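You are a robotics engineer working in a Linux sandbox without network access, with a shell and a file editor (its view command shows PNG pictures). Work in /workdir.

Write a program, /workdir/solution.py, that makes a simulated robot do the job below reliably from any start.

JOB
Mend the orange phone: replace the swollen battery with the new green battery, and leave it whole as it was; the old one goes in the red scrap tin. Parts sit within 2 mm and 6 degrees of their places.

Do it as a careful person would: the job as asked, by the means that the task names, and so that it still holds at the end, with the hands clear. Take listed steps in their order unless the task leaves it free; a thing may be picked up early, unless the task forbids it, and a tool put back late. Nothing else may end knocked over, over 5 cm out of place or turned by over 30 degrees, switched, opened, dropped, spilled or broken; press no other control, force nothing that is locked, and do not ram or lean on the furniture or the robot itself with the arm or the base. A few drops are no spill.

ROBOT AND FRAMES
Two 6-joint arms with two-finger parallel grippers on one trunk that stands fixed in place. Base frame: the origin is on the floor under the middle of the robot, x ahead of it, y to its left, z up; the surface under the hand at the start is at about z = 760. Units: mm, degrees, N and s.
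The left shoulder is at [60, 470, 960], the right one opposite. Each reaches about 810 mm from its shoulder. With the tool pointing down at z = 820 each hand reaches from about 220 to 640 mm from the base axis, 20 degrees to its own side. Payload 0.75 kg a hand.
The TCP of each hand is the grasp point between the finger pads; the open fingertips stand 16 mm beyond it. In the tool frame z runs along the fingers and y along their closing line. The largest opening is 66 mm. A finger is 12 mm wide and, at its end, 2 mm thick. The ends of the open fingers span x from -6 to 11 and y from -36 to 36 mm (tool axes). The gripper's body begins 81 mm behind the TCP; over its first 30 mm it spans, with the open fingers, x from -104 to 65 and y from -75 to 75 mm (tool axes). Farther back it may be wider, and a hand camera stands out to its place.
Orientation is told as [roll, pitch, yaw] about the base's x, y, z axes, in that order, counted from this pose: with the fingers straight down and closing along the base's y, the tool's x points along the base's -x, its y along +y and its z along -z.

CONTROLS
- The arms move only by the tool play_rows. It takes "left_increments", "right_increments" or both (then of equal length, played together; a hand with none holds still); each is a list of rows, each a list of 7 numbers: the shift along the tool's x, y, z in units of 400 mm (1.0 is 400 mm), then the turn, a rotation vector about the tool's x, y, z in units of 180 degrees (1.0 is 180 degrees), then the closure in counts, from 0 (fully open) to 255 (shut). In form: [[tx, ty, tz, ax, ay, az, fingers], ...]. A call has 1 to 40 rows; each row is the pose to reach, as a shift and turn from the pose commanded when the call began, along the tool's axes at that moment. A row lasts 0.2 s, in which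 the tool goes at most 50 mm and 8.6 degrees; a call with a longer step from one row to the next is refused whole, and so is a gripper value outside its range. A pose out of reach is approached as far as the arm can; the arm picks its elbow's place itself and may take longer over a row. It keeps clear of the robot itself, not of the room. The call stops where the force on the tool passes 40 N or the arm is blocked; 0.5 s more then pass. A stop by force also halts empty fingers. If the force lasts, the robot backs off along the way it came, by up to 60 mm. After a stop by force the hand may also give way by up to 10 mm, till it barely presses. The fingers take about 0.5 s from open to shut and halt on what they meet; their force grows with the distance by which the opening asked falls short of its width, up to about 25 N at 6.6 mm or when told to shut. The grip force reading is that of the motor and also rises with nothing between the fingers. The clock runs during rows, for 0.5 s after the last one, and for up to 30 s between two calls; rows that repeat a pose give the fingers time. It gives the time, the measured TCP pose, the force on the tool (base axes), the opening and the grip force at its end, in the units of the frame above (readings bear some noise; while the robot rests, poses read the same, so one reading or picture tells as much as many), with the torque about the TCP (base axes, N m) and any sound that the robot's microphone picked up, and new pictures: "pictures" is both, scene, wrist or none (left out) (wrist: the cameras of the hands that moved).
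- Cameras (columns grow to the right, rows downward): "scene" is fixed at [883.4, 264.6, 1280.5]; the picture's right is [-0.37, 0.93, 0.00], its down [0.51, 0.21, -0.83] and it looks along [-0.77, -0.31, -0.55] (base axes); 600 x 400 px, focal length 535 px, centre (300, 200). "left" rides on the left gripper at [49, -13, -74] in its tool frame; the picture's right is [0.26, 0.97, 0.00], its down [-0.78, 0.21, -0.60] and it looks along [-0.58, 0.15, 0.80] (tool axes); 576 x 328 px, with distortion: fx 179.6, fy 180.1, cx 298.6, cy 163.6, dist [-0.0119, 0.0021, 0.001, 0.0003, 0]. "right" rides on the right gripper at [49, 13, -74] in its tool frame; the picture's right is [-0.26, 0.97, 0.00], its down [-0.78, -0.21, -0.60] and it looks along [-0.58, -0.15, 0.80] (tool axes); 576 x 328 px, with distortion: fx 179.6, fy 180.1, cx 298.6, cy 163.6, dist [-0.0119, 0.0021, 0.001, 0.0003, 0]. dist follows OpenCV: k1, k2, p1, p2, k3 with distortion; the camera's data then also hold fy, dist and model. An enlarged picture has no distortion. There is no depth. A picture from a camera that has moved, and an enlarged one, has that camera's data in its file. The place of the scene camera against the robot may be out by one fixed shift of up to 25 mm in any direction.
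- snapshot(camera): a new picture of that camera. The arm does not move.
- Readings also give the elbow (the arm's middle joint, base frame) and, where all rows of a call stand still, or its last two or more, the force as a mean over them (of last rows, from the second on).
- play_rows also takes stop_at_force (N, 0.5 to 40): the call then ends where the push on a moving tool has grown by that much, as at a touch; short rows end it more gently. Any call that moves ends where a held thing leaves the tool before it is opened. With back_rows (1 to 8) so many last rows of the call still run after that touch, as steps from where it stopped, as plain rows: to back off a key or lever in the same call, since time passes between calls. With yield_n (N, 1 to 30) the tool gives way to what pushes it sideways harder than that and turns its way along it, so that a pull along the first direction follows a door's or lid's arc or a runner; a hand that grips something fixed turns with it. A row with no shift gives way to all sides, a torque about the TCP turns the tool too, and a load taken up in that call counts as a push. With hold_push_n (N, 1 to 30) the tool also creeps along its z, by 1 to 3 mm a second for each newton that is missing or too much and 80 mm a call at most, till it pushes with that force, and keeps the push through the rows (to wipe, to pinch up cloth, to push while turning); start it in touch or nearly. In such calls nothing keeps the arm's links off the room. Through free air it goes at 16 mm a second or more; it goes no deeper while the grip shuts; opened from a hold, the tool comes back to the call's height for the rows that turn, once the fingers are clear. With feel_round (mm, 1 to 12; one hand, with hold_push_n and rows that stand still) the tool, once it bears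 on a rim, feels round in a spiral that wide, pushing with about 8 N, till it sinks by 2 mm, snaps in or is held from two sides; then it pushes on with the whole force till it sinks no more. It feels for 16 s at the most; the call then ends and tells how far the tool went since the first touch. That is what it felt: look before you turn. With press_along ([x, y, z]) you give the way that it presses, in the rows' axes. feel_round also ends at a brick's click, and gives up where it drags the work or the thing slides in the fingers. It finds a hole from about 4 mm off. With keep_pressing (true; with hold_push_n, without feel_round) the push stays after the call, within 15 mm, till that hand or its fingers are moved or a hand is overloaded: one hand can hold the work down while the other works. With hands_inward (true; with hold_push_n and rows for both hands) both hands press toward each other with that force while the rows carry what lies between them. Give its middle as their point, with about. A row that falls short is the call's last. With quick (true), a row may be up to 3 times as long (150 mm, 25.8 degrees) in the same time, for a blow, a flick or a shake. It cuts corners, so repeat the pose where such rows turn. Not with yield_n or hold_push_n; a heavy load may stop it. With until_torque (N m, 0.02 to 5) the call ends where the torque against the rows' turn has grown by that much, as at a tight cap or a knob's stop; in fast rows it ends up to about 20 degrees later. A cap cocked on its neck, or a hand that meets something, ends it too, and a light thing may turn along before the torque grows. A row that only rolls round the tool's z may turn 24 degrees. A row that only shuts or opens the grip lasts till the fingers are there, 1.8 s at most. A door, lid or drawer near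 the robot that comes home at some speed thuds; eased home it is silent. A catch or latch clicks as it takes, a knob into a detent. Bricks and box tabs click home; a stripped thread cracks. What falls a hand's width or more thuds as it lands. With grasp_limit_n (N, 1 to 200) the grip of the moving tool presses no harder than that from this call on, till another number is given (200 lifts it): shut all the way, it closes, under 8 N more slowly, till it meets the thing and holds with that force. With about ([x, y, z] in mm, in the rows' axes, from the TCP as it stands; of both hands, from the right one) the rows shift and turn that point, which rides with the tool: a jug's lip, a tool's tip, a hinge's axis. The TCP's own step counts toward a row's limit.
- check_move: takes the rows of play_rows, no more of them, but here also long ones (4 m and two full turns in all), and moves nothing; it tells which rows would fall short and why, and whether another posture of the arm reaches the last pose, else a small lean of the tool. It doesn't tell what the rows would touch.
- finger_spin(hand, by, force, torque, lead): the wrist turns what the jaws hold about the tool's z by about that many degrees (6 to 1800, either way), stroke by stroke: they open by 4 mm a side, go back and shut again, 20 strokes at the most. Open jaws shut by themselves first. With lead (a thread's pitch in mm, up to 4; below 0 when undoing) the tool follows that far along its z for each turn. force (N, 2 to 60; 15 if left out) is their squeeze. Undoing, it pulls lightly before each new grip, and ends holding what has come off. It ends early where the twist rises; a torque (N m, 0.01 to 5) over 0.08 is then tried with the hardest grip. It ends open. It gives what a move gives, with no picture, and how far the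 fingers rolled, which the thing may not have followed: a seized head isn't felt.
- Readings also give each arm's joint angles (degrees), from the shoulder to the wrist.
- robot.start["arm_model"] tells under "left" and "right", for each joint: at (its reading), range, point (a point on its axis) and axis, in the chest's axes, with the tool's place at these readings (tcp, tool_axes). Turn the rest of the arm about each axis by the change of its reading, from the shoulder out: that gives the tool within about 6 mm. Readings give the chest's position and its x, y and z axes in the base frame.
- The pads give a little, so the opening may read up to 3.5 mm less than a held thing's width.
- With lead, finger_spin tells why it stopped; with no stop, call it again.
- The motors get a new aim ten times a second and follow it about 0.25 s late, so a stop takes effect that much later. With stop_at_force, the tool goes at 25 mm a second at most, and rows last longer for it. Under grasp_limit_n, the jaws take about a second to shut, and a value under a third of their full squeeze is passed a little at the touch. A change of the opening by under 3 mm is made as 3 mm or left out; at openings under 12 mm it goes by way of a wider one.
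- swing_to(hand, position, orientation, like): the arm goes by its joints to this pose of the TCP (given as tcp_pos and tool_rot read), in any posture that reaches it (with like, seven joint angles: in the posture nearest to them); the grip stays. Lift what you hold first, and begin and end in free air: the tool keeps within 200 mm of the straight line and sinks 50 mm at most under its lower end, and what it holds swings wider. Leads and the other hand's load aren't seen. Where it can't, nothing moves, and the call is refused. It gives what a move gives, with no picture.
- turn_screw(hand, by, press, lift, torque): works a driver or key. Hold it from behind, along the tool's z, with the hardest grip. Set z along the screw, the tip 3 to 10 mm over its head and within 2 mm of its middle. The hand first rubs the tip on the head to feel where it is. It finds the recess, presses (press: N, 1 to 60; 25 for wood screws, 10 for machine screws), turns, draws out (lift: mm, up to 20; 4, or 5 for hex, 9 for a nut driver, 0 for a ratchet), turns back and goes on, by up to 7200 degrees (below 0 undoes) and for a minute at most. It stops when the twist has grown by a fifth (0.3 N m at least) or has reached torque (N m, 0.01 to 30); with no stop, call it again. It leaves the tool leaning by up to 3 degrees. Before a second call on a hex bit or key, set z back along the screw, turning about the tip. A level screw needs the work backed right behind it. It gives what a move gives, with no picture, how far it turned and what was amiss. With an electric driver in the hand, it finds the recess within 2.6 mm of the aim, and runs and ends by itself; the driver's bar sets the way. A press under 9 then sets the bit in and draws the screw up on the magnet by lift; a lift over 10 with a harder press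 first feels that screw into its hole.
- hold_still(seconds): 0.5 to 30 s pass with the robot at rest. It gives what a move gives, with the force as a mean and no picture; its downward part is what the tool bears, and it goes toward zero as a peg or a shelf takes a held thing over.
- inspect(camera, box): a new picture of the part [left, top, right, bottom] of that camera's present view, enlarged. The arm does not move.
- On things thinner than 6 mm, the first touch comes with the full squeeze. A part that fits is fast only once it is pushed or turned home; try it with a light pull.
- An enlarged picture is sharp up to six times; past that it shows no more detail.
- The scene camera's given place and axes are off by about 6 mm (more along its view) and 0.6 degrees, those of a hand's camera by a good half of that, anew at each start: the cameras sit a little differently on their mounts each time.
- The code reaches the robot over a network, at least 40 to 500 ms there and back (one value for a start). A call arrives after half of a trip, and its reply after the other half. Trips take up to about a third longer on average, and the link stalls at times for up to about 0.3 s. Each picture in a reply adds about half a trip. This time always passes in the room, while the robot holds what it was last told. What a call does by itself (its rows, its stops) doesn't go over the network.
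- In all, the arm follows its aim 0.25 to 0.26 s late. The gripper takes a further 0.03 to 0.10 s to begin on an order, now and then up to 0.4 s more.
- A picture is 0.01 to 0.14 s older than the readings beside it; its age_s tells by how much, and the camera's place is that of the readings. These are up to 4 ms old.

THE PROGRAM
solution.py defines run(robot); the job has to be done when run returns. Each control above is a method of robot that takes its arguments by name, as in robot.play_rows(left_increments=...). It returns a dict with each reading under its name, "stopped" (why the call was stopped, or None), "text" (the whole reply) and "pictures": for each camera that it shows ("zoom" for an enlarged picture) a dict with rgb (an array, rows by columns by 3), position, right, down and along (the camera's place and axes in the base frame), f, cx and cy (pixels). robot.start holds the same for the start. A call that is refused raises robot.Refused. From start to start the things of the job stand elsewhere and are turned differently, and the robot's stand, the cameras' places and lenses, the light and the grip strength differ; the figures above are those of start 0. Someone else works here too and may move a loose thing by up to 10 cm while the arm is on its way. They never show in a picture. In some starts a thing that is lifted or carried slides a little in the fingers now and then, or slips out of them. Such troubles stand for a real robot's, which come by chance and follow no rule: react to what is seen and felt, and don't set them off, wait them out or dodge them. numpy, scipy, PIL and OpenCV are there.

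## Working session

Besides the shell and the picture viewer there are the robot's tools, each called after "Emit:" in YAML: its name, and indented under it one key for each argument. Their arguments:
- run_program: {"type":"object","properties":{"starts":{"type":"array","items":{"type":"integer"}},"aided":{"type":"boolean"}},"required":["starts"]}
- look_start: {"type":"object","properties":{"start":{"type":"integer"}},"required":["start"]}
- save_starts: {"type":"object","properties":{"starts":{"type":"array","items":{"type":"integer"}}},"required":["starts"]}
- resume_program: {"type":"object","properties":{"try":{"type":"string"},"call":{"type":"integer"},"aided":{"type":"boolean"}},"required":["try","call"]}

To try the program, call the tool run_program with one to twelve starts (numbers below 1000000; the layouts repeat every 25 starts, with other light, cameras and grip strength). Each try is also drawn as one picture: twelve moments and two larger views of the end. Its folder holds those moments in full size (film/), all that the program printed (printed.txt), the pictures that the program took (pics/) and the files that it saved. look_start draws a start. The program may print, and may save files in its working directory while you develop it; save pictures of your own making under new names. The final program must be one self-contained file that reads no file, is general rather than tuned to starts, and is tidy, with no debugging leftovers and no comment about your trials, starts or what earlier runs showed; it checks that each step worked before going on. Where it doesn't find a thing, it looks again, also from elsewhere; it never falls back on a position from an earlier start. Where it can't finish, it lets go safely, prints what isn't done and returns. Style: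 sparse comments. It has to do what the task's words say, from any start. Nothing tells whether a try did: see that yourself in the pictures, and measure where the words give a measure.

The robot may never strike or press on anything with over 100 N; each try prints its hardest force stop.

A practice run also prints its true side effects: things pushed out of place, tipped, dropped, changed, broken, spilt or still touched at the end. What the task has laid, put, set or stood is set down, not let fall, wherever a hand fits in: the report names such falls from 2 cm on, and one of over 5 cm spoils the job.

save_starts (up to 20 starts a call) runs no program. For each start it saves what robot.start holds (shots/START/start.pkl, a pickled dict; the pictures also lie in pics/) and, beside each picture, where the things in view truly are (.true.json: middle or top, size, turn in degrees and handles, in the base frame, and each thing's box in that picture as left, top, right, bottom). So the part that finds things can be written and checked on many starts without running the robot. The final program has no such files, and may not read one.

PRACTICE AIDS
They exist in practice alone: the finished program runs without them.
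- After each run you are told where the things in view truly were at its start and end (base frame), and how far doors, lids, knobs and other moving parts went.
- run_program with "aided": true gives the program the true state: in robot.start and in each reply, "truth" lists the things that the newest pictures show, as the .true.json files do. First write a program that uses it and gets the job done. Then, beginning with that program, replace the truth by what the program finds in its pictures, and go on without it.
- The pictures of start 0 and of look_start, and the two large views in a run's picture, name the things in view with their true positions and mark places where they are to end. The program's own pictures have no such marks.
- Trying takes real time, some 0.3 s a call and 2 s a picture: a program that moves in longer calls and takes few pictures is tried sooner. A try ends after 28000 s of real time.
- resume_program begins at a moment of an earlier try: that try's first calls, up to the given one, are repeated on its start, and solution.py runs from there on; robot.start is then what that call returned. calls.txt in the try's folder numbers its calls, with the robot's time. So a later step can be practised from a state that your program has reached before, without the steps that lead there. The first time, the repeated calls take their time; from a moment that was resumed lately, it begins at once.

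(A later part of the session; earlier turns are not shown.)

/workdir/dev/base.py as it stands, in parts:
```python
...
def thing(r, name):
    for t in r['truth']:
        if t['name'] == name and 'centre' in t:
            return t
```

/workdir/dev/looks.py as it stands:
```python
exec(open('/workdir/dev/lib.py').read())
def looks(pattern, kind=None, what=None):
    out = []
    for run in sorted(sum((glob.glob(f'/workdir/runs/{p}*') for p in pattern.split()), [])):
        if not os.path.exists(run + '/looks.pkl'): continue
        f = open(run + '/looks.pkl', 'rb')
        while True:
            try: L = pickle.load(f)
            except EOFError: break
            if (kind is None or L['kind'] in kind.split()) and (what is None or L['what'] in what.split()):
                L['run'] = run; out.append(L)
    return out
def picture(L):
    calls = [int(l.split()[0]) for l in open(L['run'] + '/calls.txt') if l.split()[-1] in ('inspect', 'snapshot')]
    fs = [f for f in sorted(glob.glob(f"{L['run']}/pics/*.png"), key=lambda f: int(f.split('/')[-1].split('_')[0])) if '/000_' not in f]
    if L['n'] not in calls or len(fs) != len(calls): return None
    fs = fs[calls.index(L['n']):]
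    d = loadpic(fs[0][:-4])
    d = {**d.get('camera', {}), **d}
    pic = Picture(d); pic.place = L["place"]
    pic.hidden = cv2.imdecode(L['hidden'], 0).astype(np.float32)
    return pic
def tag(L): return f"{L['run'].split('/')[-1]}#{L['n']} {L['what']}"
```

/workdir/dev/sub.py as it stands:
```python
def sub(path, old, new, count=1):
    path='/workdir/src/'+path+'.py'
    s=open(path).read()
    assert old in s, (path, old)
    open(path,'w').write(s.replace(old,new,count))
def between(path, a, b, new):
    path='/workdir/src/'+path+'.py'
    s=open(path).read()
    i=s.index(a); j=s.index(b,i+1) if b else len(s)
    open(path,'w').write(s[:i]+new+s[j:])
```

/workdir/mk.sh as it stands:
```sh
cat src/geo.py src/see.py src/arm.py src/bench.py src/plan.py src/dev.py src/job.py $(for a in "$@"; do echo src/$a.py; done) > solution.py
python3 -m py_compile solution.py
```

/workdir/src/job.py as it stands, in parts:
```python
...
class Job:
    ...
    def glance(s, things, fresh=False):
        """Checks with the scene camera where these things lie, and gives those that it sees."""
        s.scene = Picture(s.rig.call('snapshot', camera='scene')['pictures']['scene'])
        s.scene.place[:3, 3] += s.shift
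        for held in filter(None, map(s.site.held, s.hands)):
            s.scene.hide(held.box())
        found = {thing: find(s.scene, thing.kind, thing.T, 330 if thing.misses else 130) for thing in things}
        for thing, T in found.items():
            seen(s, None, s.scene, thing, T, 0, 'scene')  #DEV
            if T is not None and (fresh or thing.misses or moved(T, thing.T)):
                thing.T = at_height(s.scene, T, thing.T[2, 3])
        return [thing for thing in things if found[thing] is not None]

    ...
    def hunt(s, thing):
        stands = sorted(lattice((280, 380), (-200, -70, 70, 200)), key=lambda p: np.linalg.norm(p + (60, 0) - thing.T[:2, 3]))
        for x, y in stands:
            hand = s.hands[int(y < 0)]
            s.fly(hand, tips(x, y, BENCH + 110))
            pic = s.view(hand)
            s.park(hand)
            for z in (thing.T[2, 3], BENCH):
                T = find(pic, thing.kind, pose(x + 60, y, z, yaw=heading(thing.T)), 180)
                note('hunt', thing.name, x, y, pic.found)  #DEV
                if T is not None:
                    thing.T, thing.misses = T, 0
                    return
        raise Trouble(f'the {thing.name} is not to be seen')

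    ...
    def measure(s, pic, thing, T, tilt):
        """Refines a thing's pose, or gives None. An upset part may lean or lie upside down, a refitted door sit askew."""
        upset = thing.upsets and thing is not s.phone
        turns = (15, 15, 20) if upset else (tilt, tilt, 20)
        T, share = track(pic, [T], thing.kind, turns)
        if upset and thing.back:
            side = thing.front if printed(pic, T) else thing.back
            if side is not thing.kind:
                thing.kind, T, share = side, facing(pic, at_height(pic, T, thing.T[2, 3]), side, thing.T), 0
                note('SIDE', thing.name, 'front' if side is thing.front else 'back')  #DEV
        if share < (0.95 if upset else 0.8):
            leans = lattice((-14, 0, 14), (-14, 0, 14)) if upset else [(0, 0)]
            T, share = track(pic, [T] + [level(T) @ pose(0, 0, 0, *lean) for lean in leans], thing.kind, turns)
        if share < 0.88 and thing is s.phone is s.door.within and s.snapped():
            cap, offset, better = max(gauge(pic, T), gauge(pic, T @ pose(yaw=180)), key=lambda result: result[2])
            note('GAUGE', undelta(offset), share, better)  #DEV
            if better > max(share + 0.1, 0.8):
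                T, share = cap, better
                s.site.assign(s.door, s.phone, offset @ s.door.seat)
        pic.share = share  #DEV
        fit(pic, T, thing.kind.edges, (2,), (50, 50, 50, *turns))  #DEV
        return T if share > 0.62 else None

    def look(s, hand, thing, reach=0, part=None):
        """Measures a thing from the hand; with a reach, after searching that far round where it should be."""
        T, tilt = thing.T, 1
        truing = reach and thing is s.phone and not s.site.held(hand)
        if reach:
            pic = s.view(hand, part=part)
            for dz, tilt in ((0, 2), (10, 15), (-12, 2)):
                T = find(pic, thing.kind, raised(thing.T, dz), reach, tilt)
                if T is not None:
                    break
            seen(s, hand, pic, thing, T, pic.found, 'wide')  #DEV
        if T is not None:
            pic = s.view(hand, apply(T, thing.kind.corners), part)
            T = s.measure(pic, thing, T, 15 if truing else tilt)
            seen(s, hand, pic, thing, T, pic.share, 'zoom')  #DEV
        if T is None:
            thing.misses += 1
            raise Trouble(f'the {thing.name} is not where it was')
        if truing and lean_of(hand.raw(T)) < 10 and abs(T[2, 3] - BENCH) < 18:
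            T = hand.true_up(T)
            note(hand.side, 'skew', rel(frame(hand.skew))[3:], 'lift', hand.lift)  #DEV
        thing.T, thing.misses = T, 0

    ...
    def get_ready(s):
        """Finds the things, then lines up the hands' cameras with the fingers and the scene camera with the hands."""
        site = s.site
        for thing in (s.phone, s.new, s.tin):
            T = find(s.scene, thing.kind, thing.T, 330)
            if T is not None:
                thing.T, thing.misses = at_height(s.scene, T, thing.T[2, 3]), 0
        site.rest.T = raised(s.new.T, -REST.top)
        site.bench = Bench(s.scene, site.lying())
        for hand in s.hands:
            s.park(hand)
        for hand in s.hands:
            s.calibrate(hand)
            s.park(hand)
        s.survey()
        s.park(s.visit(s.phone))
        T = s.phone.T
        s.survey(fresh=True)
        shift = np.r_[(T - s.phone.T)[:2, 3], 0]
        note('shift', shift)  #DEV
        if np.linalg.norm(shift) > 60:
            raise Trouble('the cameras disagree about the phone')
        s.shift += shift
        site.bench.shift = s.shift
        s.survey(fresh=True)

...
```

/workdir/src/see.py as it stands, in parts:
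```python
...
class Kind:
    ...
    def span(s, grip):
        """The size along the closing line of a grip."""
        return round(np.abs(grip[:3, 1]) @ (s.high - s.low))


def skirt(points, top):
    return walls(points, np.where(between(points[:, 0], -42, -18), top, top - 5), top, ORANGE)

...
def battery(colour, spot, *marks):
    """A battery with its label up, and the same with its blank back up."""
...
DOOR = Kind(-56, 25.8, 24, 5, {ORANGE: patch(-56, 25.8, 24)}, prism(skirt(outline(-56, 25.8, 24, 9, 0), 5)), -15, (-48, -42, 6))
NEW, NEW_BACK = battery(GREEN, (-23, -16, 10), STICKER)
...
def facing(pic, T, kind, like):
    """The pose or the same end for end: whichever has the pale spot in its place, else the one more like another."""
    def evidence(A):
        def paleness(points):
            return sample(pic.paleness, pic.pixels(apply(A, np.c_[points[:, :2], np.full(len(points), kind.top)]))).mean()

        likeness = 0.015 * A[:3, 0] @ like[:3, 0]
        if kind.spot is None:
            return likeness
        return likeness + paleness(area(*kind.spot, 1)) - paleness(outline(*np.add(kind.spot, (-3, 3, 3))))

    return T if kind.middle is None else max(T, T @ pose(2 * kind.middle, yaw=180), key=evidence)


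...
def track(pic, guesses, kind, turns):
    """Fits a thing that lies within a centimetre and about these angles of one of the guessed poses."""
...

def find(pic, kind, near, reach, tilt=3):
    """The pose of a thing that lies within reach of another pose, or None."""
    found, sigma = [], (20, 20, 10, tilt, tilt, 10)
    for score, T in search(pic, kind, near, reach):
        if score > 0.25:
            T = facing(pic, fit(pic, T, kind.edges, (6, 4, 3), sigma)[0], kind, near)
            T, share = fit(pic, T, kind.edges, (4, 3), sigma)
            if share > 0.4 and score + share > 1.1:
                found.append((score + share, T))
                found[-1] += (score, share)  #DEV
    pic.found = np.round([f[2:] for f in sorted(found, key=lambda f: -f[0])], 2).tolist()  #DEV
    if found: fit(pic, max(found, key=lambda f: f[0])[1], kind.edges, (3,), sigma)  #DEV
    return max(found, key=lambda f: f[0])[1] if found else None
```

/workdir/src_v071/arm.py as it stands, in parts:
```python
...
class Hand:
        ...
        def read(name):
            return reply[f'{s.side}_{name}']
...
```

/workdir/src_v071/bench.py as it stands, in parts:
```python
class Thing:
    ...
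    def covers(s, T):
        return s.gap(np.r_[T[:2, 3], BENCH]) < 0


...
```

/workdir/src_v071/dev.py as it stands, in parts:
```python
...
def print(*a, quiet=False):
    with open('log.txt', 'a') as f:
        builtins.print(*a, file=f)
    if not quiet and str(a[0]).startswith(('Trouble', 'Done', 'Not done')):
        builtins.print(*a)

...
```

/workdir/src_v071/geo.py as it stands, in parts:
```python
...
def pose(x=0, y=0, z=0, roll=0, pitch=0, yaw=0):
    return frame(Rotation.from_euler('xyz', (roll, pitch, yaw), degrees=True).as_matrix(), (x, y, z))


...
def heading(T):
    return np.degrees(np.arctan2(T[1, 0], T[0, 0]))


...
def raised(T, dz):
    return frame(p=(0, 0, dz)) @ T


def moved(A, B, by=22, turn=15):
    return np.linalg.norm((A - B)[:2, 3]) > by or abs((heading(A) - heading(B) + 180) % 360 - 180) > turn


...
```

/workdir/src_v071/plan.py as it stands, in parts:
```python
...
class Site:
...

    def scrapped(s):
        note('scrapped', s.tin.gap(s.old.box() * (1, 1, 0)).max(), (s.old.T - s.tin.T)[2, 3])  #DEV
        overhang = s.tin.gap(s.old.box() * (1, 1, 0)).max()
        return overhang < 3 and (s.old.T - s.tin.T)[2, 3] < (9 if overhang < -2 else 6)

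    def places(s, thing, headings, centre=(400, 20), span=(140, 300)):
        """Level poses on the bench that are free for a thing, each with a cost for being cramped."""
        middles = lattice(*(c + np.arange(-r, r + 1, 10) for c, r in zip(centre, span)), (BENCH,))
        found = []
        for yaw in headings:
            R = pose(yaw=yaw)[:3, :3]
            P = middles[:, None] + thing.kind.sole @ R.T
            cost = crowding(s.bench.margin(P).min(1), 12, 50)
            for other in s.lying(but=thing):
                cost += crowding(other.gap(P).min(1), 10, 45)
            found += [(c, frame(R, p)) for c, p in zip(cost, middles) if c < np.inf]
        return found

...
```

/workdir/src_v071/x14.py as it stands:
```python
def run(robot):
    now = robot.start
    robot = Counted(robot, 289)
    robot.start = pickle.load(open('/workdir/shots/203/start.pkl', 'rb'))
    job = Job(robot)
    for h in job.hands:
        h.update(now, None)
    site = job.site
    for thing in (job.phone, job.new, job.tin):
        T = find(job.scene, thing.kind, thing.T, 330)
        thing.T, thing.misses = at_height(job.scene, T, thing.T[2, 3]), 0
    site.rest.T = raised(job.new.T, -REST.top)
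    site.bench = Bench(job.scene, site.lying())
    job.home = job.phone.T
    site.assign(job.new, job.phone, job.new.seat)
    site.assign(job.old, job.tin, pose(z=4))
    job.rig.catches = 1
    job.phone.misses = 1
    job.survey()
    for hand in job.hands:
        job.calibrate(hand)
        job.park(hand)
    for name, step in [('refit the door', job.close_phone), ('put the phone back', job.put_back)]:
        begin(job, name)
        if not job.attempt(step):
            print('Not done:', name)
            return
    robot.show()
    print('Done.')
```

```bash
cd /workdir && python3 - <<'E'
exec(open('/workdir/dev/sub.py').read())
sub('see',"""        return round(np.abs(grip[:3, 1]) @ (s.high - s.low))
""","""        return round(np.abs(grip[:3, 1]) @ (s.high - s.low))

    def end_for_end(s, T):
        return T if s.middle is None else T @ pose(2 * s.middle, yaw=180)
""")
sub('see',"    return T if kind.middle is None else max(T, T @ pose(2 * kind.middle, yaw=180), key=evidence)","    return max(T, kind.end_for_end(T), key=evidence)")
sub('see','''def find(pic, kind, near, reach, tilt=3):
    """The pose of a thing that lies within reach of another pose, or None."""''','''def candidates(pic, kind, near, reach, tilt):
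    """Likely poses of a thing within reach of another pose, each with its merit."""''')
sub('see',"""    return max(found, key=lambda f: f[0])[1] if found else None""","""    return found""")
sub('plan',"""    def scrapped(s):
""","""    def doubtful(s, thing, T):
        \"\"\"The label in the empty bay looks much like the swollen battery.\"\"\"
        return thing is s.old and thing.within is None and s.phone.covers(T)

    def find(s, pic, thing, near, reach, tilt=3):
        found = candidates(pic, thing.kind, near, reach, tilt)
        return max(found, key=lambda f: f[0] - 0.3 * s.doubtful(thing, f[1]))[1] if found else None

    def scrapped(s):
""")
sub('job',"found = {thing: find(s.scene, thing.kind, thing.T, 330 if thing.misses else 130) for thing in things}","found = {thing: s.site.find(s.scene, thing, thing.T, 330 if thing.misses else 130) for thing in things}")
sub('job',"(fresh or thing.misses or moved(T, thing.T)):","(fresh or thing.misses or moved(T, thing.T) and moved(thing.kind.end_for_end(T), thing.T)):")
sub('job',"T = find(pic, thing.kind, pose(x + 60","T = s.site.find(pic, thing, pose(x + 60")
sub('job',"T = find(pic, thing.kind, raised(thing.T, dz)","T = s.site.find(pic, thing, raised(thing.T, dz)")
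sub('job',"T = find(s.scene, thing.kind, thing.T, 330)","T = site.find(s.scene, thing, thing.T, 330)")
sub('job',"""for lean in leans], thing.kind, turns)
""","""for lean in leans], thing.kind, turns)
        if upset and share < 0.9:
            T, share = track(pic, [T, facing(pic, T, thing.kind, T)], thing.kind, turns)
""")
sub('job',"return T if share > 0.62 else None","return T if share > (0.8 if s.site.doubtful(thing, T) else 0.62) else None")
sub('x14',"T = find(job.scene, thing.kind, thing.T, 330)","T = site.find(job.scene, thing, thing.T, 330)")
E
cat > dev/t4.py <<'E'
exec(open('/workdir/dev/looks.py').read())
KEY = dict(NEW='new', DOOR='door')
n=0
for L in looks('04 05 07', 'NEW DOOR', 'zoom'):
    t = L['truth'].get(KEY[L['kind']])
    if not t or L['T'] is None or L['share'] >= 0.9 or t['tilt'] < 5 or t['tilt'] > 90: continue
    pic = picture(L)
    if pic is None: continue
    kind = globals()[L['kind']]
    T, share = track(pic, [L['T'], facing(pic, L['T'], kind, L['T'])], kind, (15, 15, 20))
    e = [abs((heading(A) - t['yaw'] - 90 + 180) % 360 - 180) > 90 for A in (L['T'], T)]
    n+=1
    if any(e): print(tag(L), L['kind'], t['tilt'], e, L['share'], round(share, 2))
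print(n)
E
python3 dev/t4.py; sh mk.sh x8
```

```text
073_start152#301 zoom NEW 16 [np.True_, np.False_] 0.65 0.87
073_start152#333 zoom NEW 16 [np.True_, np.False_] 0.63 0.88
073_start152#346 zoom NEW 16 [np.True_, np.False_] 0.63 0.86
073_start152#369 zoom NEW 16 [np.True_, np.False_] 0.66 0.91
45
```

Emit:
run_program:
  starts: [162,163,164,165,166,167,177,185]
  aided: true

```text
start 162: the program ran to its end; ended at 549 s after 415 calls; force stops 0; side effects: none; picture: runs/074_start162/film.png
truly, at the start (base frame, mm): orange phone middle [419.0, 59.0, 767.0], turned -68.0 degrees; new green battery middle [393.0, -43.0, 779.0], turned -67.0 degrees; orange battery door middle [405.0, 54.0, 772.0], turned -68.0 degrees; red scrap tin top [411.0, 189.0, 764.0], turned 164.0 degrees; red scrap tin middle [411.0, 189.0, 771.0], turned 164.0 degrees; battery rest middle [393.0, -43.0, 768.0], turned -67.0 degrees; scrap tray middle [610.0, 210.0, 775.0], turned -87.0 degrees; scrap circuit board middle [610.0, 211.0, 765.0], turned -87.0 degrees; scrap circuit board middle [607.0, 267.0, 765.0], turned -87.0 degrees; scrap circuit board middle [613.0, 155.0, 765.0], turned -87.0 degrees; star screwdriver middle [612.0, -102.0, 765.0], turned 1.0 degrees; cross-head screwdriver middle [612.0, -130.0, 765.0], turned -2.0 degrees; flat screwdriver middle [612.0, -74.0, 765.0], turned 4.0 degrees; cleaning brush middle [620.0, -195.0, 768.0], turned 0.0 degrees; plastic pry tool middle [610.0, -35.0, 762.0], turned 2.0 degrees; small steel dish middle [650.0, -275.0, 774.0], turned -90.0 degrees
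truly, at the end (base frame, mm): orange phone middle [418.0, 61.0, 767.0], turned -68.0 degrees; orange battery door middle [404.0, 55.0, 771.0], turned -67.0 degrees; swollen battery middle [411.0, 191.0, 767.0], turned 165.0 degrees; red scrap tin top [411.0, 189.0, 764.0], turned 164.0 degrees; red scrap tin middle [411.0, 189.0, 771.0], turned 164.0 degrees; battery rest middle [393.0, -43.0, 768.0], turned -67.0 degrees; scrap circuit board middle [607.0, 267.0, 765.0], turned -87.0 degrees; scrap tray middle [610.0, 210.0, 775.0], turned -87.0 degrees; scrap circuit board middle [610.0, 211.0, 765.0], turned -87.0 degrees; cleaning brush middle [620.0, -195.0, 768.0], turned 0.0 degrees; cross-head screwdriver middle [612.0, -130.0, 765.0], turned -2.0 degrees; black test lead plug middle [595.0, -474.0, 797.0], turned -90.0 degrees; scrap circuit board middle [613.0, 155.0, 765.0], turned -87.0 degrees; star screwdriver middle [612.0, -102.0, 765.0], turned 1.0 degrees; small steel dish middle [650.0, -275.0, 774.0], turned -90.0 degrees; red test lead plug middle [595.0, -506.0, 797.0], turned -90.0 degrees
truly, parts that move: kitchen scale tare button slides from 0 (shut) to 2 (open) mm: -0 at the start, -0 to -0 on the way, -0 at the end; multimeter dial turns from 0 (shut) to 100 (open) degrees: 0 at the start, 0 to 0 on the way, 0 at the end
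Trouble: injected drop of the phone
Trouble: injected drop of the door
Trouble: injected drop of the door
Trouble: injected drop of the swollen battery
Trouble: injected drop of the door
Done.

start 163: the program ran to its end; ended at 764 s after 473 calls; force stops 0; side effects: none; picture: runs/074_start163/film.png
truly, at the start (base frame, mm): orange phone middle [416.0, 51.0, 767.0], turned -75.0 degrees; new green battery middle [458.0, -59.0, 779.0], turned -68.0 degrees; orange battery door middle [401.0, 47.0, 772.0], turned -75.0 degrees; red scrap tin top [452.0, 196.0, 764.0], turned 21.0 degrees; red scrap tin middle [452.0, 196.0, 771.0], turned 21.0 degrees; battery rest middle [458.0, -59.0, 768.0], turned -68.0 degrees; star screwdriver middle [612.0, -102.0, 765.0], turned 1.0 degrees; flat screwdriver middle [612.0, -74.0, 765.0], turned 4.0 degrees; cross-head screwdriver middle [612.0, -130.0, 765.0], turned -2.0 degrees; plastic pry tool middle [610.0, -35.0, 762.0], turned 2.0 degrees; scrap circuit board middle [613.0, 155.0, 765.0], turned -87.0 degrees; scrap tray middle [610.0, 210.0, 775.0], turned -87.0 degrees; cleaning brush middle [620.0, -195.0, 768.0], turned 0.0 degrees; scrap circuit board middle [610.0, 211.0, 765.0], turned -87.0 degrees; scrap circuit board middle [607.0, 267.0, 765.0], turned -87.0 degrees; small steel dish middle [650.0, -275.0, 774.0], turned -90.0 degrees
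truly, at the end (base frame, mm): orange phone middle [418.0, 52.0, 767.0], turned -75.0 degrees; orange battery door middle [403.0, 48.0, 772.0], turned -75.0 degrees; swollen battery middle [456.0, 195.0, 767.0], turned 111.0 degrees; red scrap tin top [452.0, 196.0, 764.0], turned 21.0 degrees; red scrap tin middle [452.0, 196.0, 771.0], turned 21.0 degrees; battery rest middle [458.0, -59.0, 768.0], turned -68.0 degrees; scrap circuit board middle [607.0, 267.0, 765.0], turned -87.0 degrees; scrap tray middle [610.0, 210.0, 775.0], turned -87.0 degrees; scrap circuit board middle [610.0, 211.0, 765.0], turned -87.0 degrees; scrap circuit board middle [613.0, 155.0, 765.0], turned -87.0 degrees; cross-head screwdriver middle [612.0, -130.0, 765.0], turned -2.0 degrees; cleaning brush middle [620.0, -195.0, 768.0], turned 0.0 degrees; star screwdriver middle [612.0, -102.0, 765.0], turned 1.0 degrees; flat screwdriver middle [612.0, -74.0, 765.0], turned 4.0 degrees
truly, parts that move: kitchen scale tare button slides from 0 (shut) to 2 (open) mm: -0 at the start, -0 to -0 on the way, -0 at the end
Trouble: stopped in row 9 (left hand): the held thing left the tool; the commanded pose is now the measured one
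Trouble: injected drop of the door
Trouble: injected drop of the door
Trouble: injected drop of the new battery
Trouble: injected drop of the new battery
Trouble: stopped in row 4 (left hand): the held thing left the tool; the commanded pose is now the measured one
Trouble: the door lies elsewhere
Trouble: injected drop of the door
Trouble: injected drop of the door
Done.

start 164: the program ran to its end; ended at 695 s after 422 calls; force stops 0; side effects: none; picture: runs/074_start164/film.png
truly, at the start (base frame, mm): orange phone middle [395.0, 55.0, 767.0], turned -80.0 degrees; new green battery middle [382.0, -97.0, 779.0], turned -101.0 degrees; orange battery door middle [380.0, 52.0, 772.0], turned -80.0 degrees; red scrap tin top [461.0, 210.0, 764.0], turned -101.0 degrees; battery rest middle [382.0, -97.0, 768.0], turned -101.0 degrees; red scrap tin middle [461.0, 210.0, 771.0], turned -101.0 degrees; flat screwdriver middle [612.0, -74.0, 765.0], turned 4.0 degrees; star screwdriver middle [612.0, -102.0, 765.0], turned 1.0 degrees; cross-head screwdriver middle [612.0, -130.0, 765.0], turned -2.0 degrees; plastic pry tool middle [610.0, -35.0, 762.0], turned 2.0 degrees; cleaning brush middle [620.0, -195.0, 768.0], turned 0.0 degrees; scrap tray middle [610.0, 210.0, 775.0], turned -87.0 degrees; scrap circuit board middle [613.0, 155.0, 765.0], turned -87.0 degrees; scrap circuit board middle [610.0, 211.0, 765.0], turned -87.0 degrees; scrap circuit board middle [607.0, 267.0, 765.0], turned -87.0 degrees; small steel dish middle [650.0, -275.0, 774.0], turned -90.0 degrees
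truly, at the end (base frame, mm): orange phone middle [395.0, 54.0, 767.0], turned -80.0 degrees; orange battery door middle [380.0, 51.0, 772.0], turned -80.0 degrees; swollen battery middle [460.0, 210.0, 767.0], turned -162.0 degrees; red scrap tin top [461.0, 210.0, 764.0], turned -101.0 degrees; battery rest middle [382.0, -97.0, 768.0], turned -101.0 degrees; red scrap tin middle [461.0, 210.0, 771.0], turned -101.0 degrees; cleaning brush middle [620.0, -195.0, 768.0], turned 0.0 degrees; cross-head screwdriver middle [612.0, -130.0, 765.0], turned -2.0 degrees; black test lead plug middle [595.0, -474.0, 797.0], turned -90.0 degrees; star screwdriver middle [612.0, -102.0, 765.0], turned 1.0 degrees; small steel dish middle [650.0, -275.0, 774.0], turned -90.0 degrees; flat screwdriver middle [612.0, -74.0, 765.0], turned 4.0 degrees; red test lead plug middle [595.0, -506.0, 797.0], turned -90.0 degrees; black test lead middle [660.0, -382.0, 765.0]; scrap tray middle [610.0, 210.0, 775.0], turned -87.0 degrees; scrap circuit board middle [610.0, 211.0, 765.0], turned -87.0 degrees
truly, parts that move: multimeter dial turns from 0 (shut) to 100 (open) degrees: 0 at the start, 0 to 0 on the way, 0 at the end; kitchen scale tare button slides from 0 (shut) to 2 (open) mm: -0 at the start, -0 to -0 on the way, -0 at the end
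Trouble: injected drop of the door
Trouble: injected drop of the door
Trouble: injected drop of the swollen battery
Trouble: the swollen battery is not where it was
Trouble: the swollen battery is not where it was
Trouble: injected drop of the swollen battery
Trouble: the swollen battery is not where it was
Trouble: injected drop of the door
Trouble: injected drop of the door
Done.

start 165: the program ran to its end; ended at 609 s after 471 calls; force stops 0; side effects: none; picture: runs/074_start165/film.png
truly, at the start (base frame, mm): orange phone middle [348.0, 165.0, 767.0], turned -75.0 degrees; new green battery middle [305.0, 15.0, 779.0], turned -112.0 degrees; orange battery door middle [334.0, 161.0, 772.0], turned -75.0 degrees; red scrap tin top [388.0, 311.0, 764.0], turned -89.0 degrees; battery rest middle [305.0, 15.0, 768.0], turned -112.0 degrees; flat screwdriver middle [562.0, -24.0, 765.0], turned 4.0 degrees; star screwdriver middle [562.0, -52.0, 765.0], turned 1.0 degrees; cross-head screwdriver middle [562.0, -80.0, 765.0], turned -2.0 degrees; plastic pry tool middle [560.0, 15.0, 762.0], turned 2.0 degrees; red scrap tin middle [388.0, 311.0, 771.0], turned -89.0 degrees; cleaning brush middle [570.0, -145.0, 768.0], turned 0.0 degrees; scrap circuit board middle [563.0, 205.0, 765.0], turned -87.0 degrees; scrap circuit board middle [557.0, 317.0, 765.0], turned -87.0 degrees; scrap tray middle [560.0, 260.0, 775.0], turned -87.0 degrees; scrap circuit board middle [560.0, 261.0, 765.0], turned -87.0 degrees; small steel dish middle [600.0, -225.0, 774.0], turned -90.0 degrees
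truly, at the end (base frame, mm): orange phone middle [352.0, 169.0, 767.0], turned -75.0 degrees; orange battery door middle [337.0, 165.0, 772.0], turned -75.0 degrees; swollen battery middle [391.0, 310.0, 767.0], turned -178.0 degrees; red scrap tin top [388.0, 311.0, 764.0], turned -89.0 degrees; red scrap tin middle [388.0, 311.0, 771.0], turned -89.0 degrees; scrap tray middle [560.0, 260.0, 775.0], turned -87.0 degrees; scrap circuit board middle [557.0, 317.0, 765.0], turned -87.0 degrees; scrap circuit board middle [560.0, 261.0, 765.0], turned -87.0 degrees; scrap circuit board middle [563.0, 205.0, 765.0], turned -87.0 degrees; black test lead plug middle [545.0, -424.0, 797.0], turned -90.0 degrees; red test lead plug middle [545.0, -456.0, 797.0], turned -90.0 degrees; battery rest middle [305.0, 15.0, 768.0], turned -112.0 degrees; cleaning brush middle [570.0, -145.0, 768.0], turned 0.0 degrees; small steel dish middle [600.0, -225.0, 774.0], turned -90.0 degrees; black test lead middle [610.0, -332.0, 765.0]; cross-head screwdriver middle [562.0, -80.0, 765.0], turned -2.0 degrees
truly, parts that move: kitchen scale tare button slides from 0 (shut) to 2 (open) mm: -0 at the start, -0 to -0 on the way, -0 at the end; multimeter dial turns from 0 (shut) to 100 (open) degrees: 0 at the start, 0 to 0 on the way, 0 at the end
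Trouble: injected drop of the door
Trouble: injected drop of the door
Trouble: injected drop of the swollen battery
Trouble: injected drop of the swollen battery
Trouble: injected drop of the door
Trouble: injected drop of the door
Done.

start 166: the program ran to its end; ended at 1102 s after 670 calls; force stops 0; side effects: none; picture: runs/074_start166/film.png
truly, at the start (base frame, mm): orange phone middle [467.0, 67.0, 767.0], turned -94.0 degrees; new green battery middle [444.0, -80.0, 779.0], turned -80.0 degrees; orange battery door middle [452.0, 68.0, 772.0], turned -94.0 degrees; red scrap tin top [519.0, 204.0, 764.0], turned 116.0 degrees; battery rest middle [444.0, -80.0, 768.0], turned -80.0 degrees; red scrap tin middle [519.0, 204.0, 771.0], turned 116.0 degrees; cross-head screwdriver middle [712.0, -130.0, 765.0], turned -2.0 degrees; star screwdriver middle [712.0, -102.0, 765.0], turned 1.0 degrees; flat screwdriver middle [712.0, -74.0, 765.0], turned 4.0 degrees
truly, at the end (base frame, mm): orange phone middle [432.0, 39.0, 767.0], turned -170.0 degrees; new green battery middle [430.0, 49.0, 769.0], turned -170.0 degrees; orange battery door middle [587.0, 111.0, 762.0], turned 177.0 degrees; swollen battery middle [521.0, 204.0, 767.0], turned 175.0 degrees; red scrap tin top [520.0, 203.0, 764.0], turned 116.0 degrees; red scrap tin middle [520.0, 203.0, 771.0], turned 116.0 degrees; battery rest middle [444.0, -75.0, 768.0], turned -79.0 degrees
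truly, parts that move: kitchen scale tare button slides from 0 (shut) to 2 (open) mm: -0 at the start, -0 to -0 on the way, -0 at the end
Trouble: injected drop of the phone
Trouble: injected drop of the door
Trouble: injected drop of the door
Trouble: injected drop of the swollen battery
Trouble: injected drop of the swollen battery
Trouble: injected drop of the new battery
Trouble: injected drop of the new battery
Trouble: injected drop of the door
Trouble: injected drop of the door
Trouble: the door lies elsewhere
Trouble: the door lies elsewhere
Trouble: the door lies too close to the tin
Trouble: the door lies too close to the tin
Trouble: the door lies too close to the tin
Trouble: the door lies too close to the tin
Trouble: the door lies too close to the tin
Trouble: the door lies too close to the tin
Trouble: the door lies too close to the tin
Trouble: the door lies too close to the tin
Not done: refit the door, put the phone back

start 167: the program ran to its end; ended at 602 s after 485 calls; force stops 0; side effects: none; picture: runs/074_start167/film.png
truly, at the start (base frame, mm): orange phone middle [372.0, 79.0, 767.0], turned -100.0 degrees; new green battery middle [433.0, -54.0, 779.0], turned -62.0 degrees; orange battery door middle [357.0, 82.0, 772.0], turned -100.0 degrees; red scrap tin top [379.0, 195.0, 764.0], turned -78.0 degrees; battery rest middle [433.0, -54.0, 768.0], turned -62.0 degrees; red scrap tin middle [379.0, 195.0, 771.0], turned -78.0 degrees; flat screwdriver middle [612.0, -74.0, 765.0], turned 4.0 degrees; star screwdriver middle [612.0, -102.0, 765.0], turned 1.0 degrees; cross-head screwdriver middle [612.0, -130.0, 765.0], turned -2.0 degrees; plastic pry tool middle [610.0, -35.0, 762.0], turned 2.0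 degrees; cleaning brush middle [620.0, -195.0, 768.0], turned 0.0 degrees; small steel dish middle [650.0, -275.0, 774.0], turned -90.0 degrees; scrap circuit board middle [613.0, 155.0, 765.0], turned -87.0 degrees; scrap tray middle [610.0, 210.0, 775.0], turned -87.0 degrees; scrap circuit board middle [610.0, 211.0, 765.0], turned -87.0 degrees; scrap circuit board middle [607.0, 267.0, 765.0], turned -87.0 degrees
truly, at the end (base frame, mm): orange phone middle [374.0, 77.0, 767.0], turned -100.0 degrees; orange battery door middle [359.0, 80.0, 772.0], turned -100.0 degrees; swollen battery middle [378.0, 195.0, 767.0], turned 103.0 degrees; red scrap tin top [379.0, 196.0, 764.0], turned -78.0 degrees; red scrap tin middle [379.0, 196.0, 771.0], turned -78.0 degrees; battery rest middle [433.0, -54.0, 768.0], turned -62.0 degrees; scrap circuit board middle [607.0, 267.0, 765.0], turned -87.0 degrees; scrap tray middle [610.0, 210.0, 775.0], turned -87.0 degrees; scrap circuit board middle [610.0, 211.0, 765.0], turned -87.0 degrees; cleaning brush middle [620.0, -195.0, 768.0], turned 0.0 degrees; black test lead plug middle [595.0, -474.0, 797.0], turned -90.0 degrees; scrap circuit board middle [613.0, 155.0, 765.0], turned -87.0 degrees; small steel dish middle [650.0, -275.0, 774.0], turned -90.0 degrees; red test lead plug middle [595.0, -506.0, 797.0], turned -90.0 degrees; flat screwdriver middle [612.0, -74.0, 765.0], turned 4.0 degrees; black test lead middle [660.0, -382.0, 765.0]
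truly, parts that move: kitchen scale tare button slides from 0 (shut) to 2 (open) mm: -0 at the start, -0 to -0 on the way, -0 at the end
Trouble: injected drop of the door
Trouble: injected drop of the new battery
Trouble: injected drop of the new battery
Trouble: injected drop of the door
Trouble: injected drop of the door
Trouble: injected drop of the phone
Done.

start 177: the program ran to its end; ended at 692 s after 527 calls; force stops 0; side effects: none; picture: runs/074_start177/film.png
truly, at the start (base frame, mm): orange phone middle [379.0, 154.0, 767.0], turned -57.0 degrees; new green battery middle [327.0, 46.0, 779.0], turned -109.0 degrees; orange battery door middle [367.0, 146.0, 772.0], turned -57.0 degrees; red scrap tin top [391.0, 320.0, 764.0], turned -116.0 degrees; battery rest middle [327.0, 46.0, 768.0], turned -109.0 degrees; red scrap tin middle [391.0, 320.0, 771.0], turned -116.0 degrees; scrap circuit board middle [607.0, 367.0, 765.0], turned -87.0 degrees; scrap tray middle [610.0, 310.0, 775.0], turned -87.0 degrees; scrap circuit board middle [610.0, 311.0, 765.0], turned -87.0 degrees; scrap circuit board middle [613.0, 255.0, 765.0], turned -87.0 degrees; flat screwdriver middle [612.0, 26.0, 765.0], turned 4.0 degrees; star screwdriver middle [612.0, -2.0, 765.0], turned 1.0 degrees; cross-head screwdriver middle [612.0, -30.0, 765.0], turned -2.0 degrees; plastic pry tool middle [610.0, 65.0, 762.0], turned 2.0 degrees; cleaning brush middle [620.0, -95.0, 768.0], turned 0.0 degrees; kitchen scale tare button middle [764.0, 245.0, 779.0], slid to -0.0 (shut 0.0, open 2.0)
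truly, at the end (base frame, mm): orange phone middle [381.0, 153.0, 767.0], turned -57.0 degrees; orange battery door middle [369.0, 145.0, 772.0], turned -57.0 degrees; swollen battery middle [391.0, 320.0, 767.0], turned 95.0 degrees; red scrap tin top [391.0, 320.0, 764.0], turned -116.0 degrees; red scrap tin middle [391.0, 320.0, 771.0], turned -116.0 degrees; battery rest middle [322.0, 45.0, 768.0], turned -105.0 degrees; scrap tray middle [610.0, 310.0, 775.0], turned -87.0 degrees; scrap circuit board middle [610.0, 311.0, 765.0], turned -87.0 degrees; scrap circuit board middle [613.0, 255.0, 765.0], turned -87.0 degrees; scrap circuit board middle [607.0, 367.0, 765.0], turned -87.0 degrees; black test lead plug middle [595.0, -374.0, 797.0], turned -90.0 degrees; cleaning brush middle [620.0, -95.0, 768.0], turned 0.0 degrees; red test lead plug middle [595.0, -406.0, 797.0], turned -90.0 degrees; small steel dish middle [650.0, -175.0, 774.0], turned -90.0 degrees; star screwdriver middle [612.0, -2.0, 765.0], turned 1.0 degrees; black test lead middle [660.0, -282.0, 765.0]
truly, parts that move: kitchen scale tare button slides from 0 (shut) to 2 (open) mm: -0 at the start, -0 to -0 on the way, -0 at the end
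Trouble: injected drop of the phone
Trouble: injected drop of the door
Trouble: injected drop of the door
Trouble: injected drop of the new battery
Trouble: injected drop of the new battery
Trouble: injected drop of the door
Trouble: injected drop of the door
Done.

start 185: the program ran to its end; ended at 776 s after 603 calls; force stops 0; side effects: none; picture: runs/074_start185/film.png
truly, at the start (base frame, mm): orange phone middle [422.0, 70.0, 767.0], turned -136.0 degrees; new green battery middle [393.0, -68.0, 779.0], turned -70.0 degrees; orange battery door middle [411.0, 81.0, 772.0], turned -136.0 degrees; red scrap tin top [433.0, 219.0, 764.0], turned -81.0 degrees; battery rest middle [393.0, -68.0, 768.0], turned -70.0 degrees; red scrap tin middle [433.0, 219.0, 771.0], turned -81.0 degrees; flat screwdriver middle [612.0, -74.0, 765.0], turned 4.0 degrees; star screwdriver middle [612.0, -102.0, 765.0], turned 1.0 degrees; cross-head screwdriver middle [612.0, -130.0, 765.0], turned -2.0 degrees; scrap tray middle [610.0, 210.0, 775.0], turned -87.0 degrees; plastic pry tool middle [610.0, -35.0, 762.0], turned 2.0 degrees; scrap circuit board middle [610.0, 211.0, 765.0], turned -87.0 degrees; scrap circuit board middle [607.0, 267.0, 765.0], turned -87.0 degrees; scrap circuit board middle [613.0, 155.0, 765.0], turned -87.0 degrees; cleaning brush middle [620.0, -195.0, 768.0], turned 0.0 degrees; small steel dish middle [650.0, -275.0, 774.0], turned -90.0 degrees
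truly, at the end (base frame, mm): orange phone middle [424.0, 66.0, 767.0], turned -136.0 degrees; orange battery door middle [413.0, 77.0, 772.0], turned -135.0 degrees; swollen battery middle [434.0, 219.0, 767.0], turned 10.0 degrees; red scrap tin top [434.0, 218.0, 764.0], turned -80.0 degrees; red scrap tin middle [434.0, 218.0, 771.0], turned -80.0 degrees; battery rest middle [393.0, -68.0, 768.0], turned -70.0 degrees; scrap circuit board middle [607.0, 267.0, 765.0], turned -87.0 degrees; scrap tray middle [610.0, 210.0, 775.0], turned -87.0 degrees; scrap circuit board middle [610.0, 211.0, 765.0], turned -87.0 degrees; cleaning brush middle [620.0, -195.0, 768.0], turned 0.0 degrees; cross-head screwdriver middle [612.0, -130.0, 765.0], turned -2.0 degrees; black test lead plug middle [595.0, -474.0, 797.0], turned -90.0 degrees; scrap circuit board middle [613.0, 155.0, 765.0], turned -87.0 degrees; star screwdriver middle [612.0, -102.0, 765.0], turned 1.0 degrees; small steel dish middle [650.0, -275.0, 774.0], turned -90.0 degrees; flat screwdriver middle [612.0, -74.0, 765.0], turned 4.0 degrees
truly, parts that move: kitchen scale tare button slides from 0 (shut) to 2 (open) mm: -0 at the start, -0 to -0 on the way, -0 at the end; multimeter dial turns from 0 (shut) to 100 (open) degrees: 0 at the start, 0 to 0 on the way, 0 at the end
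Trouble: injected drop of the door
Trouble: injected drop of the swollen battery
Trouble: injected drop of the swollen battery
Trouble: the swollen battery lies elsewhere
Trouble: injected drop of the new battery
Trouble: injected drop of the new battery
Trouble: injected drop of the door
Trouble: injected drop of the door
Trouble: stopped in row 5 (left hand): the held thing left the tool; the commanded pose is now the measured one
Trouble: stopped in row 5 (left hand): the held thing left the tool; the commanded pose is now the measured one
Done.
```

```bash
cd /workdir; n=$(grep -n "== refit the door" runs/074_start166/log.txt | tail -1 | cut -d: -f1); sed -n "$n,\$p" runs/074_start166/log.txt | grep -v "at call\|settled" | cut -c1-190 | head -90
```

```text
== refit the door  (call 479, t 761.8)
   truth: phone [408, 49, 767] y-87 t0 | new [408, 59, 769] y-88 t0 | door [501, 45, 762] y269 t0 | old [521, 204, 767] y265 t0
CHECKPOINT steprefitdoor 479
   fetch door left [ -8. 0. 2.4 0. 20. 180. ] 2.37
   #482 left wide door at [501.5 29.3 760.4 0.1 0.5 -89.1] tip [ -9. -1.2 45.1 0.9 19.6 -179.8] [[0.98, 1.0]]
   #483 left zoom door at [501.6 29.2 760.3 0.3 0.5 -89.1] tip [ -9.1 -1.2 45.2 1. 19.6 -179.8] 1.0
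   #485 left zoom door at [501.3 28.8 761.3 0.3 0.4 -89.1] tip [ -9.4 -0.7 10.9 0.6 19.9 -179.6] 1.0
   #488 left zoom door at [501. 28.8 760.4 0.4 0.5 -89.1] tip [ -8.2 0.6 3.2 0.2 20. -179.8] 1.0
   #490 left zoom door at [502. 27.9 760.4 0.4 0.5 -88.9] tip [ -8. -0. 3.2 0.1 20.3 -180. ] 1.0
DROPPED door
Trouble: injected drop of the door
   truth: phone [408, 49, 767] y-87 t0 | new [408, 59, 769] y-88 t0 | door [482, 94, 762] y269 t0 | old [521, 204, 767] y265 t0
   fetch door left [ -8. 0. 1.6 0. 10. 180. ] 1.94
   #504 left wide door at [483.1 77.8 760.7 0.7 0.6 -88.7] tip [ -7.7 -0.5 44.1 1.2 10.6 -177.6] [[0.96, 1.0]]
   #505 left zoom door at [483.1 77.7 760.9 1.2 0.3 -88.7] tip [ -7.5 -0.2 44. 1.7 10.3 -177.5] 1.0
   #507 left zoom door at [482.7 77.5 760.9 1.2 0.4 -88.7] tip [ -9. 1. 13.3 0.4 10.1 180. ] 1.0
   #511 left zoom door at [482.2 77.3 761. 1.1 0.4 -88.8] tip [ -7.5 -0.2 1.3 -0.1 10. 179.9] 1.0
   #513 left zoom door at [482.7 77.5 760.9 1.2 0.3 -88.6] tip [ -7.5 -0. 1.3 -0.1 10.1 179.9] 1.0
   #516 left held door at [483.6 57.3 795.1 -0.1 0.3 -85.7] tip [ -7.4 0.1 1.3 0. 10.2 179.9] 0.94
   #516 left wide phone at [410.6 45.3 759.9 1.9 0. -84.7] tip [-12.7 75.1 34.1 2. 10. 179.3] [[0.62, 0.9]]
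   #517 left held door at [483.6 57.3 795.1 -0.1 0.1 -85.7] tip [ -7.5 0.1 1.4 0. 10. 179.9] 0.87
   #517 left zoom phone at [410.7 45.3 760. 2.1 0. -84.7] tip [-12.7 75.1 33.7 2.2 10. 179.3] 0.98
DROPPED door
Trouble: injected drop of the door
   truth: phone [408, 49, 767] y-87 t0 | new [408, 59, 769] y-88 t0 | door [444, 65, 769] y267 t15 | old [521, 204, 767] y265 t0
   fetch door left [ -8. 0. 3.2 0. 30. 180. ] 5.95
   #531 left wide door at [441.7 49.7 763.5 -0.3 -0. -90.3] tip [ -9.2 -6.4 42. 0.6 29.7 -174.5] [[0.83, 0.81]]
   #532 left zoom door at [441.7 49.5 766.3 -13.7 0.5 -90.4] tip [ -9.7 -15.3 36.6 -14.9 30.6 177.7] 0.94
   #535 left zoom door at [441.9 49.6 765.6 -16. 0.7 -90.5] tip [ -7.3 0.3 14.7 -2.4 30.4 179. ] 0.91
   #542 left zoom door at [441.7 49.3 764.9 -16. 0.9 -90.6] tip [ -6.9 -0.1 5.4 -0.1 31. 179.6] 0.92
   narrowed 54.7
   #549 left zoom door at [441.9 49.1 765.3 -15.9 0.9 -90.5] tip [ -7.2 -0.1 4.9 0. 30.5 179.8] 0.89
   narrowed 49.7
   #556 left zoom door at [440.1 50.7 767.2 -6.3 2.2 -96.7] tip [ -10.5 5.5 3.3 11.4 31.6 -167.8] 0.97
   #559 left zoom door at [436.4 49.3 768.6 -5.9 1.4 -98.5] tip [ -10.2 4.7 7.3 0.4 29.8 -177.5] 0.99
   left lowered 8 [ 1.6 -1.6 18.5 -0.5 0.1 1. ] F [-0.3 0.8 10.5]
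   drawn -20 [-4. 1.7 8.6]
   #577 left wide door at [452.5 43.7 768.3 -0.2 0. -83.8] tip [-10.2 5.6 47.6 0.2 30.2 165.4] [[0.82, 0.86], [0.8, 0.86]]
   #578 left zoom door at [452.2 44.2 768.3 -12.7 -3. -83.3] tip [ -7.1 -4.6 48.2 -12.1 23.5 159.6] 0.95
   #580 left wide door at [452.6 44. 770.7 -0.1 -0.6 -83.9] tip [ -8.2 -0.1 44.1 15.3 31.5 -171.9] [[0.8, 0.77]]
   #581 left zoom door at [452. 44.7 767.9 -12.6 -2.3 -83.5] tip [ -6. -9.8 46.1 0.5 30.7 -179.8] 0.98
Trouble: the door lies elsewhere
   truth: phone [433, 39, 767] y-79 t0 | new [431, 49, 769] y-79 t0 | door [453, 59, 770] y-86 t14 | old [521, 204, 767] y265 t0
   #583 scene phone MOVED to [431.5 37.8 759.1 -0.1 -0.4 -79.3] from [410.7 45.3 760. 2.1 0. -84.7] 0
   fetch door left [-32. 0. 2.4 0. 20. 180. ] 1.87
   #585 left wide door at [454.8 44.4 770. 0.1 -0.7 -83.6] tip [ -33.4 -3.2 40.2 14.1 21. -175.2] [[0.78, 0.8]]
   #586 left zoom door at [454.3 44.8 767.5 -12.7 -2.6 -83.1] tip [-31.6 -12.1 42.1 0.5 19.6 179.7] 0.97
   #589 left zoom door at [453.8 44. 768.1 -13. -2.4 -83.3] tip [ -33.6 1.1 10. -0.3 20.1 -179.9] 0.98
   #598 left zoom door at [453.6 44.1 767.6 -12.9 -2.4 -83.4] tip [-32.1 1.3 3.4 -0.2 20.2 179.7] 0.98
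   #600 left zoom door at [453.8 43.4 767.5 -13. -3.3 -83.8] tip [ -32.7 -0.1 3.5 -0.2 19.3 -179.7] 0.96
   #603 left held door at [529.6 39.9 793.4 -0.3 0.4 -89.6] tip [ -32.8 0.1 3.2 -0. 19.7 -179.9] 1.0
   left lowered 4 [ 1.9 -1.3 12. -0.5 -0.3 0.1] F [-0.8 -0.3 8.7]
   #613 left wide door at [531.3 38.3 758.9 0.2 0.6 -89.7] tip [ -31.9 1. 53.6 0.5 20.9 -179.8] [[0.96, 1.0]]
   #614 left zoom door at [531.4 38. 758.6 0.1 0.6 -89.9] tip [ -32.2 0.7 54. 0.3 20.9 -179.6] 1.0
   fetch door left [ -8. 0. 3.2 0. 30. 180. ] 4.46
   #617 left wide door at [584.1 97. 761.7 -0.2 0. -89.9] tip [ 50.7 -54.3 40. 0.4 29.3 -179.8] [[0.46, 1.0]]
   #618 left zoom door at [583.9 97.5 760.8 -0.3 -0. -89.9] tip [ 51.3 -54.2 40.7 0.2 29.2 -179.9] 0.93
   #620 left wide door at [586. 95.2 759.9 -0. 0.5 -90.3] tip [ -13.8 -2. 43.6 1.3 30.4 -178.9] [[0.96, 1.0]]
   #621 left zoom door at [586.1 95.1 759.7 -0.4 0.8 -90.5] tip [ -14.1 -2.4 43.7 0.9 30.7 -178.8] 1.0
Trouble: the door lies elsewhere
   truth: phone [432, 39, 767] y-80 t0 | new [430, 49, 769] y-80 t0 | door [587, 111, 762] y267 t0 | old [521, 204, 767] y265 t0
   fetch door left [-32. 0. 3.2 0. 30. 180. ] 6.27
   #626 left wide door at [586.6 95.2 759.3 -0.1 1. -90.4] tip [ -33.5 -2.5 43.3 1.6 30. -179.2] [[0.96, 1.0]]
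   #627 left zoom door at [586.6 95.1 759.2 -0.4 1.5 -90.6] tip [ -34. -3. 43.1 1.3 30.5 -179.1] 1.0
Trouble: the door lies too close to the tin
   truth: phone [432, 39, 767] y-80 t0 | new [430, 49, 769] y-80 t0 | door [587, 111, 762] y267 t0 | old [521, 204, 767] y265 t0
   fetch door left [-32. 0. 3.2 0. 30. 180. ] 7.41
   #632 left wide door at [586.7 95.1 759.4 -0. 0.7 -90.3] tip [ -32.8 -1.7 42.9 1.6 29.2 -179.5] [[0.97, 1.0]]
   #633 left zoom door at [586.7 95. 759.2 -0.4 1.4 -90.5] tip [ -33.4 -2.1 42.7 1.2 29.9 -179.4] 1.0
Trouble: the door lies too close to the tin
   truth: phone [432, 39, 767] y-80 t0 | new [430, 49, 769] y-80 t0 | door [587, 111, 762] y267 t0 | old [521, 204, 767] y265 t0
   fetch door left [-32. 0. 3.2 0. 30. 180. ] 8.5
   #638 left wide door at [586.5 95.1 759.6 0. 0.4 -90.4] tip [ -32.6 -0.9 44.3 1.1 29.2 -179.5] [[0.97, 1.0]]
   #639 left zoom door at [586.6 94.9 759.5 -0.5 1.4 -90.6] tip [ -33.5 -1.5 43.9 0.6 30.1 -179.5] 1.0
Trouble: the door lies too close to the tin
   truth: phone [432, 39, 767] y-80 t0 | new [430, 49, 769] y-80 t0 | door [587, 111, 762] y267 t0 | old [521, 204, 767] y265 t0
   fetch door left [-32. 0. 3.2 0. 30. 180. ] 9.6
   #644 left wide door at [586.8 95.2 759.3 -0. 0.8 -90.2] tip [ -33.7 0.5 45.4 1. 29.5 -179.5] [[0.97, 1.0]]
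   #645 left zoom door at [587. 95.1 759.2 -0.4 1.5 -90.5] tip [ -34.4 -0.1 45.1 0.5 30.2 -179.5] 1.0
Trouble: the door lies too close to the tin
   truth: phone [432, 39, 767] y-80 t0 | new [430, 49, 769] y-80 t0 | door [587, 111, 762] y267 t0 | old [521, 204, 767] y265 t0
   fetch door left [-32. 0. 3.2 0. 30. 180. ] 10.71
   #649 left wide door at [586.6 95.2 759.6 -0. 0.6 -90.3] tip [ -32.8 -0.2 44.7 0.9 29.4 -179.9] [[0.97, 1.0]]
   #650 left zoom door at [586.7 95. 759.4 -0.5 1.4 -90.6] tip [ -33.6 -0.8 44.4 0.4 30.2 -179.8] 1.0
Trouble: the door lies too close to the tin
   truth: phone [432, 39, 767] y-80 t0 | new [430, 49, 769] y-80 t0 | door [587, 111, 762] y267 t0 | old [521, 204, 767] y265 t0
   fetch door left [-32. 0. 3.2 0. 30. 180. ] 11.76
   #655 left wide door at [586.5 95.1 759.3 0.2 0.5 -90.2] tip [ -32.9 -3.4 41.4 2.3 29. -179.2] [[0.96, 1.0]]
   #656 left zoom door at [586.6 95. 759.3 -0.4 1.5 -90.5] tip [ -33.8 -4.1 40.8 1.7 30. -179.2] 1.0
Trouble: the door lies too close to the tin
```

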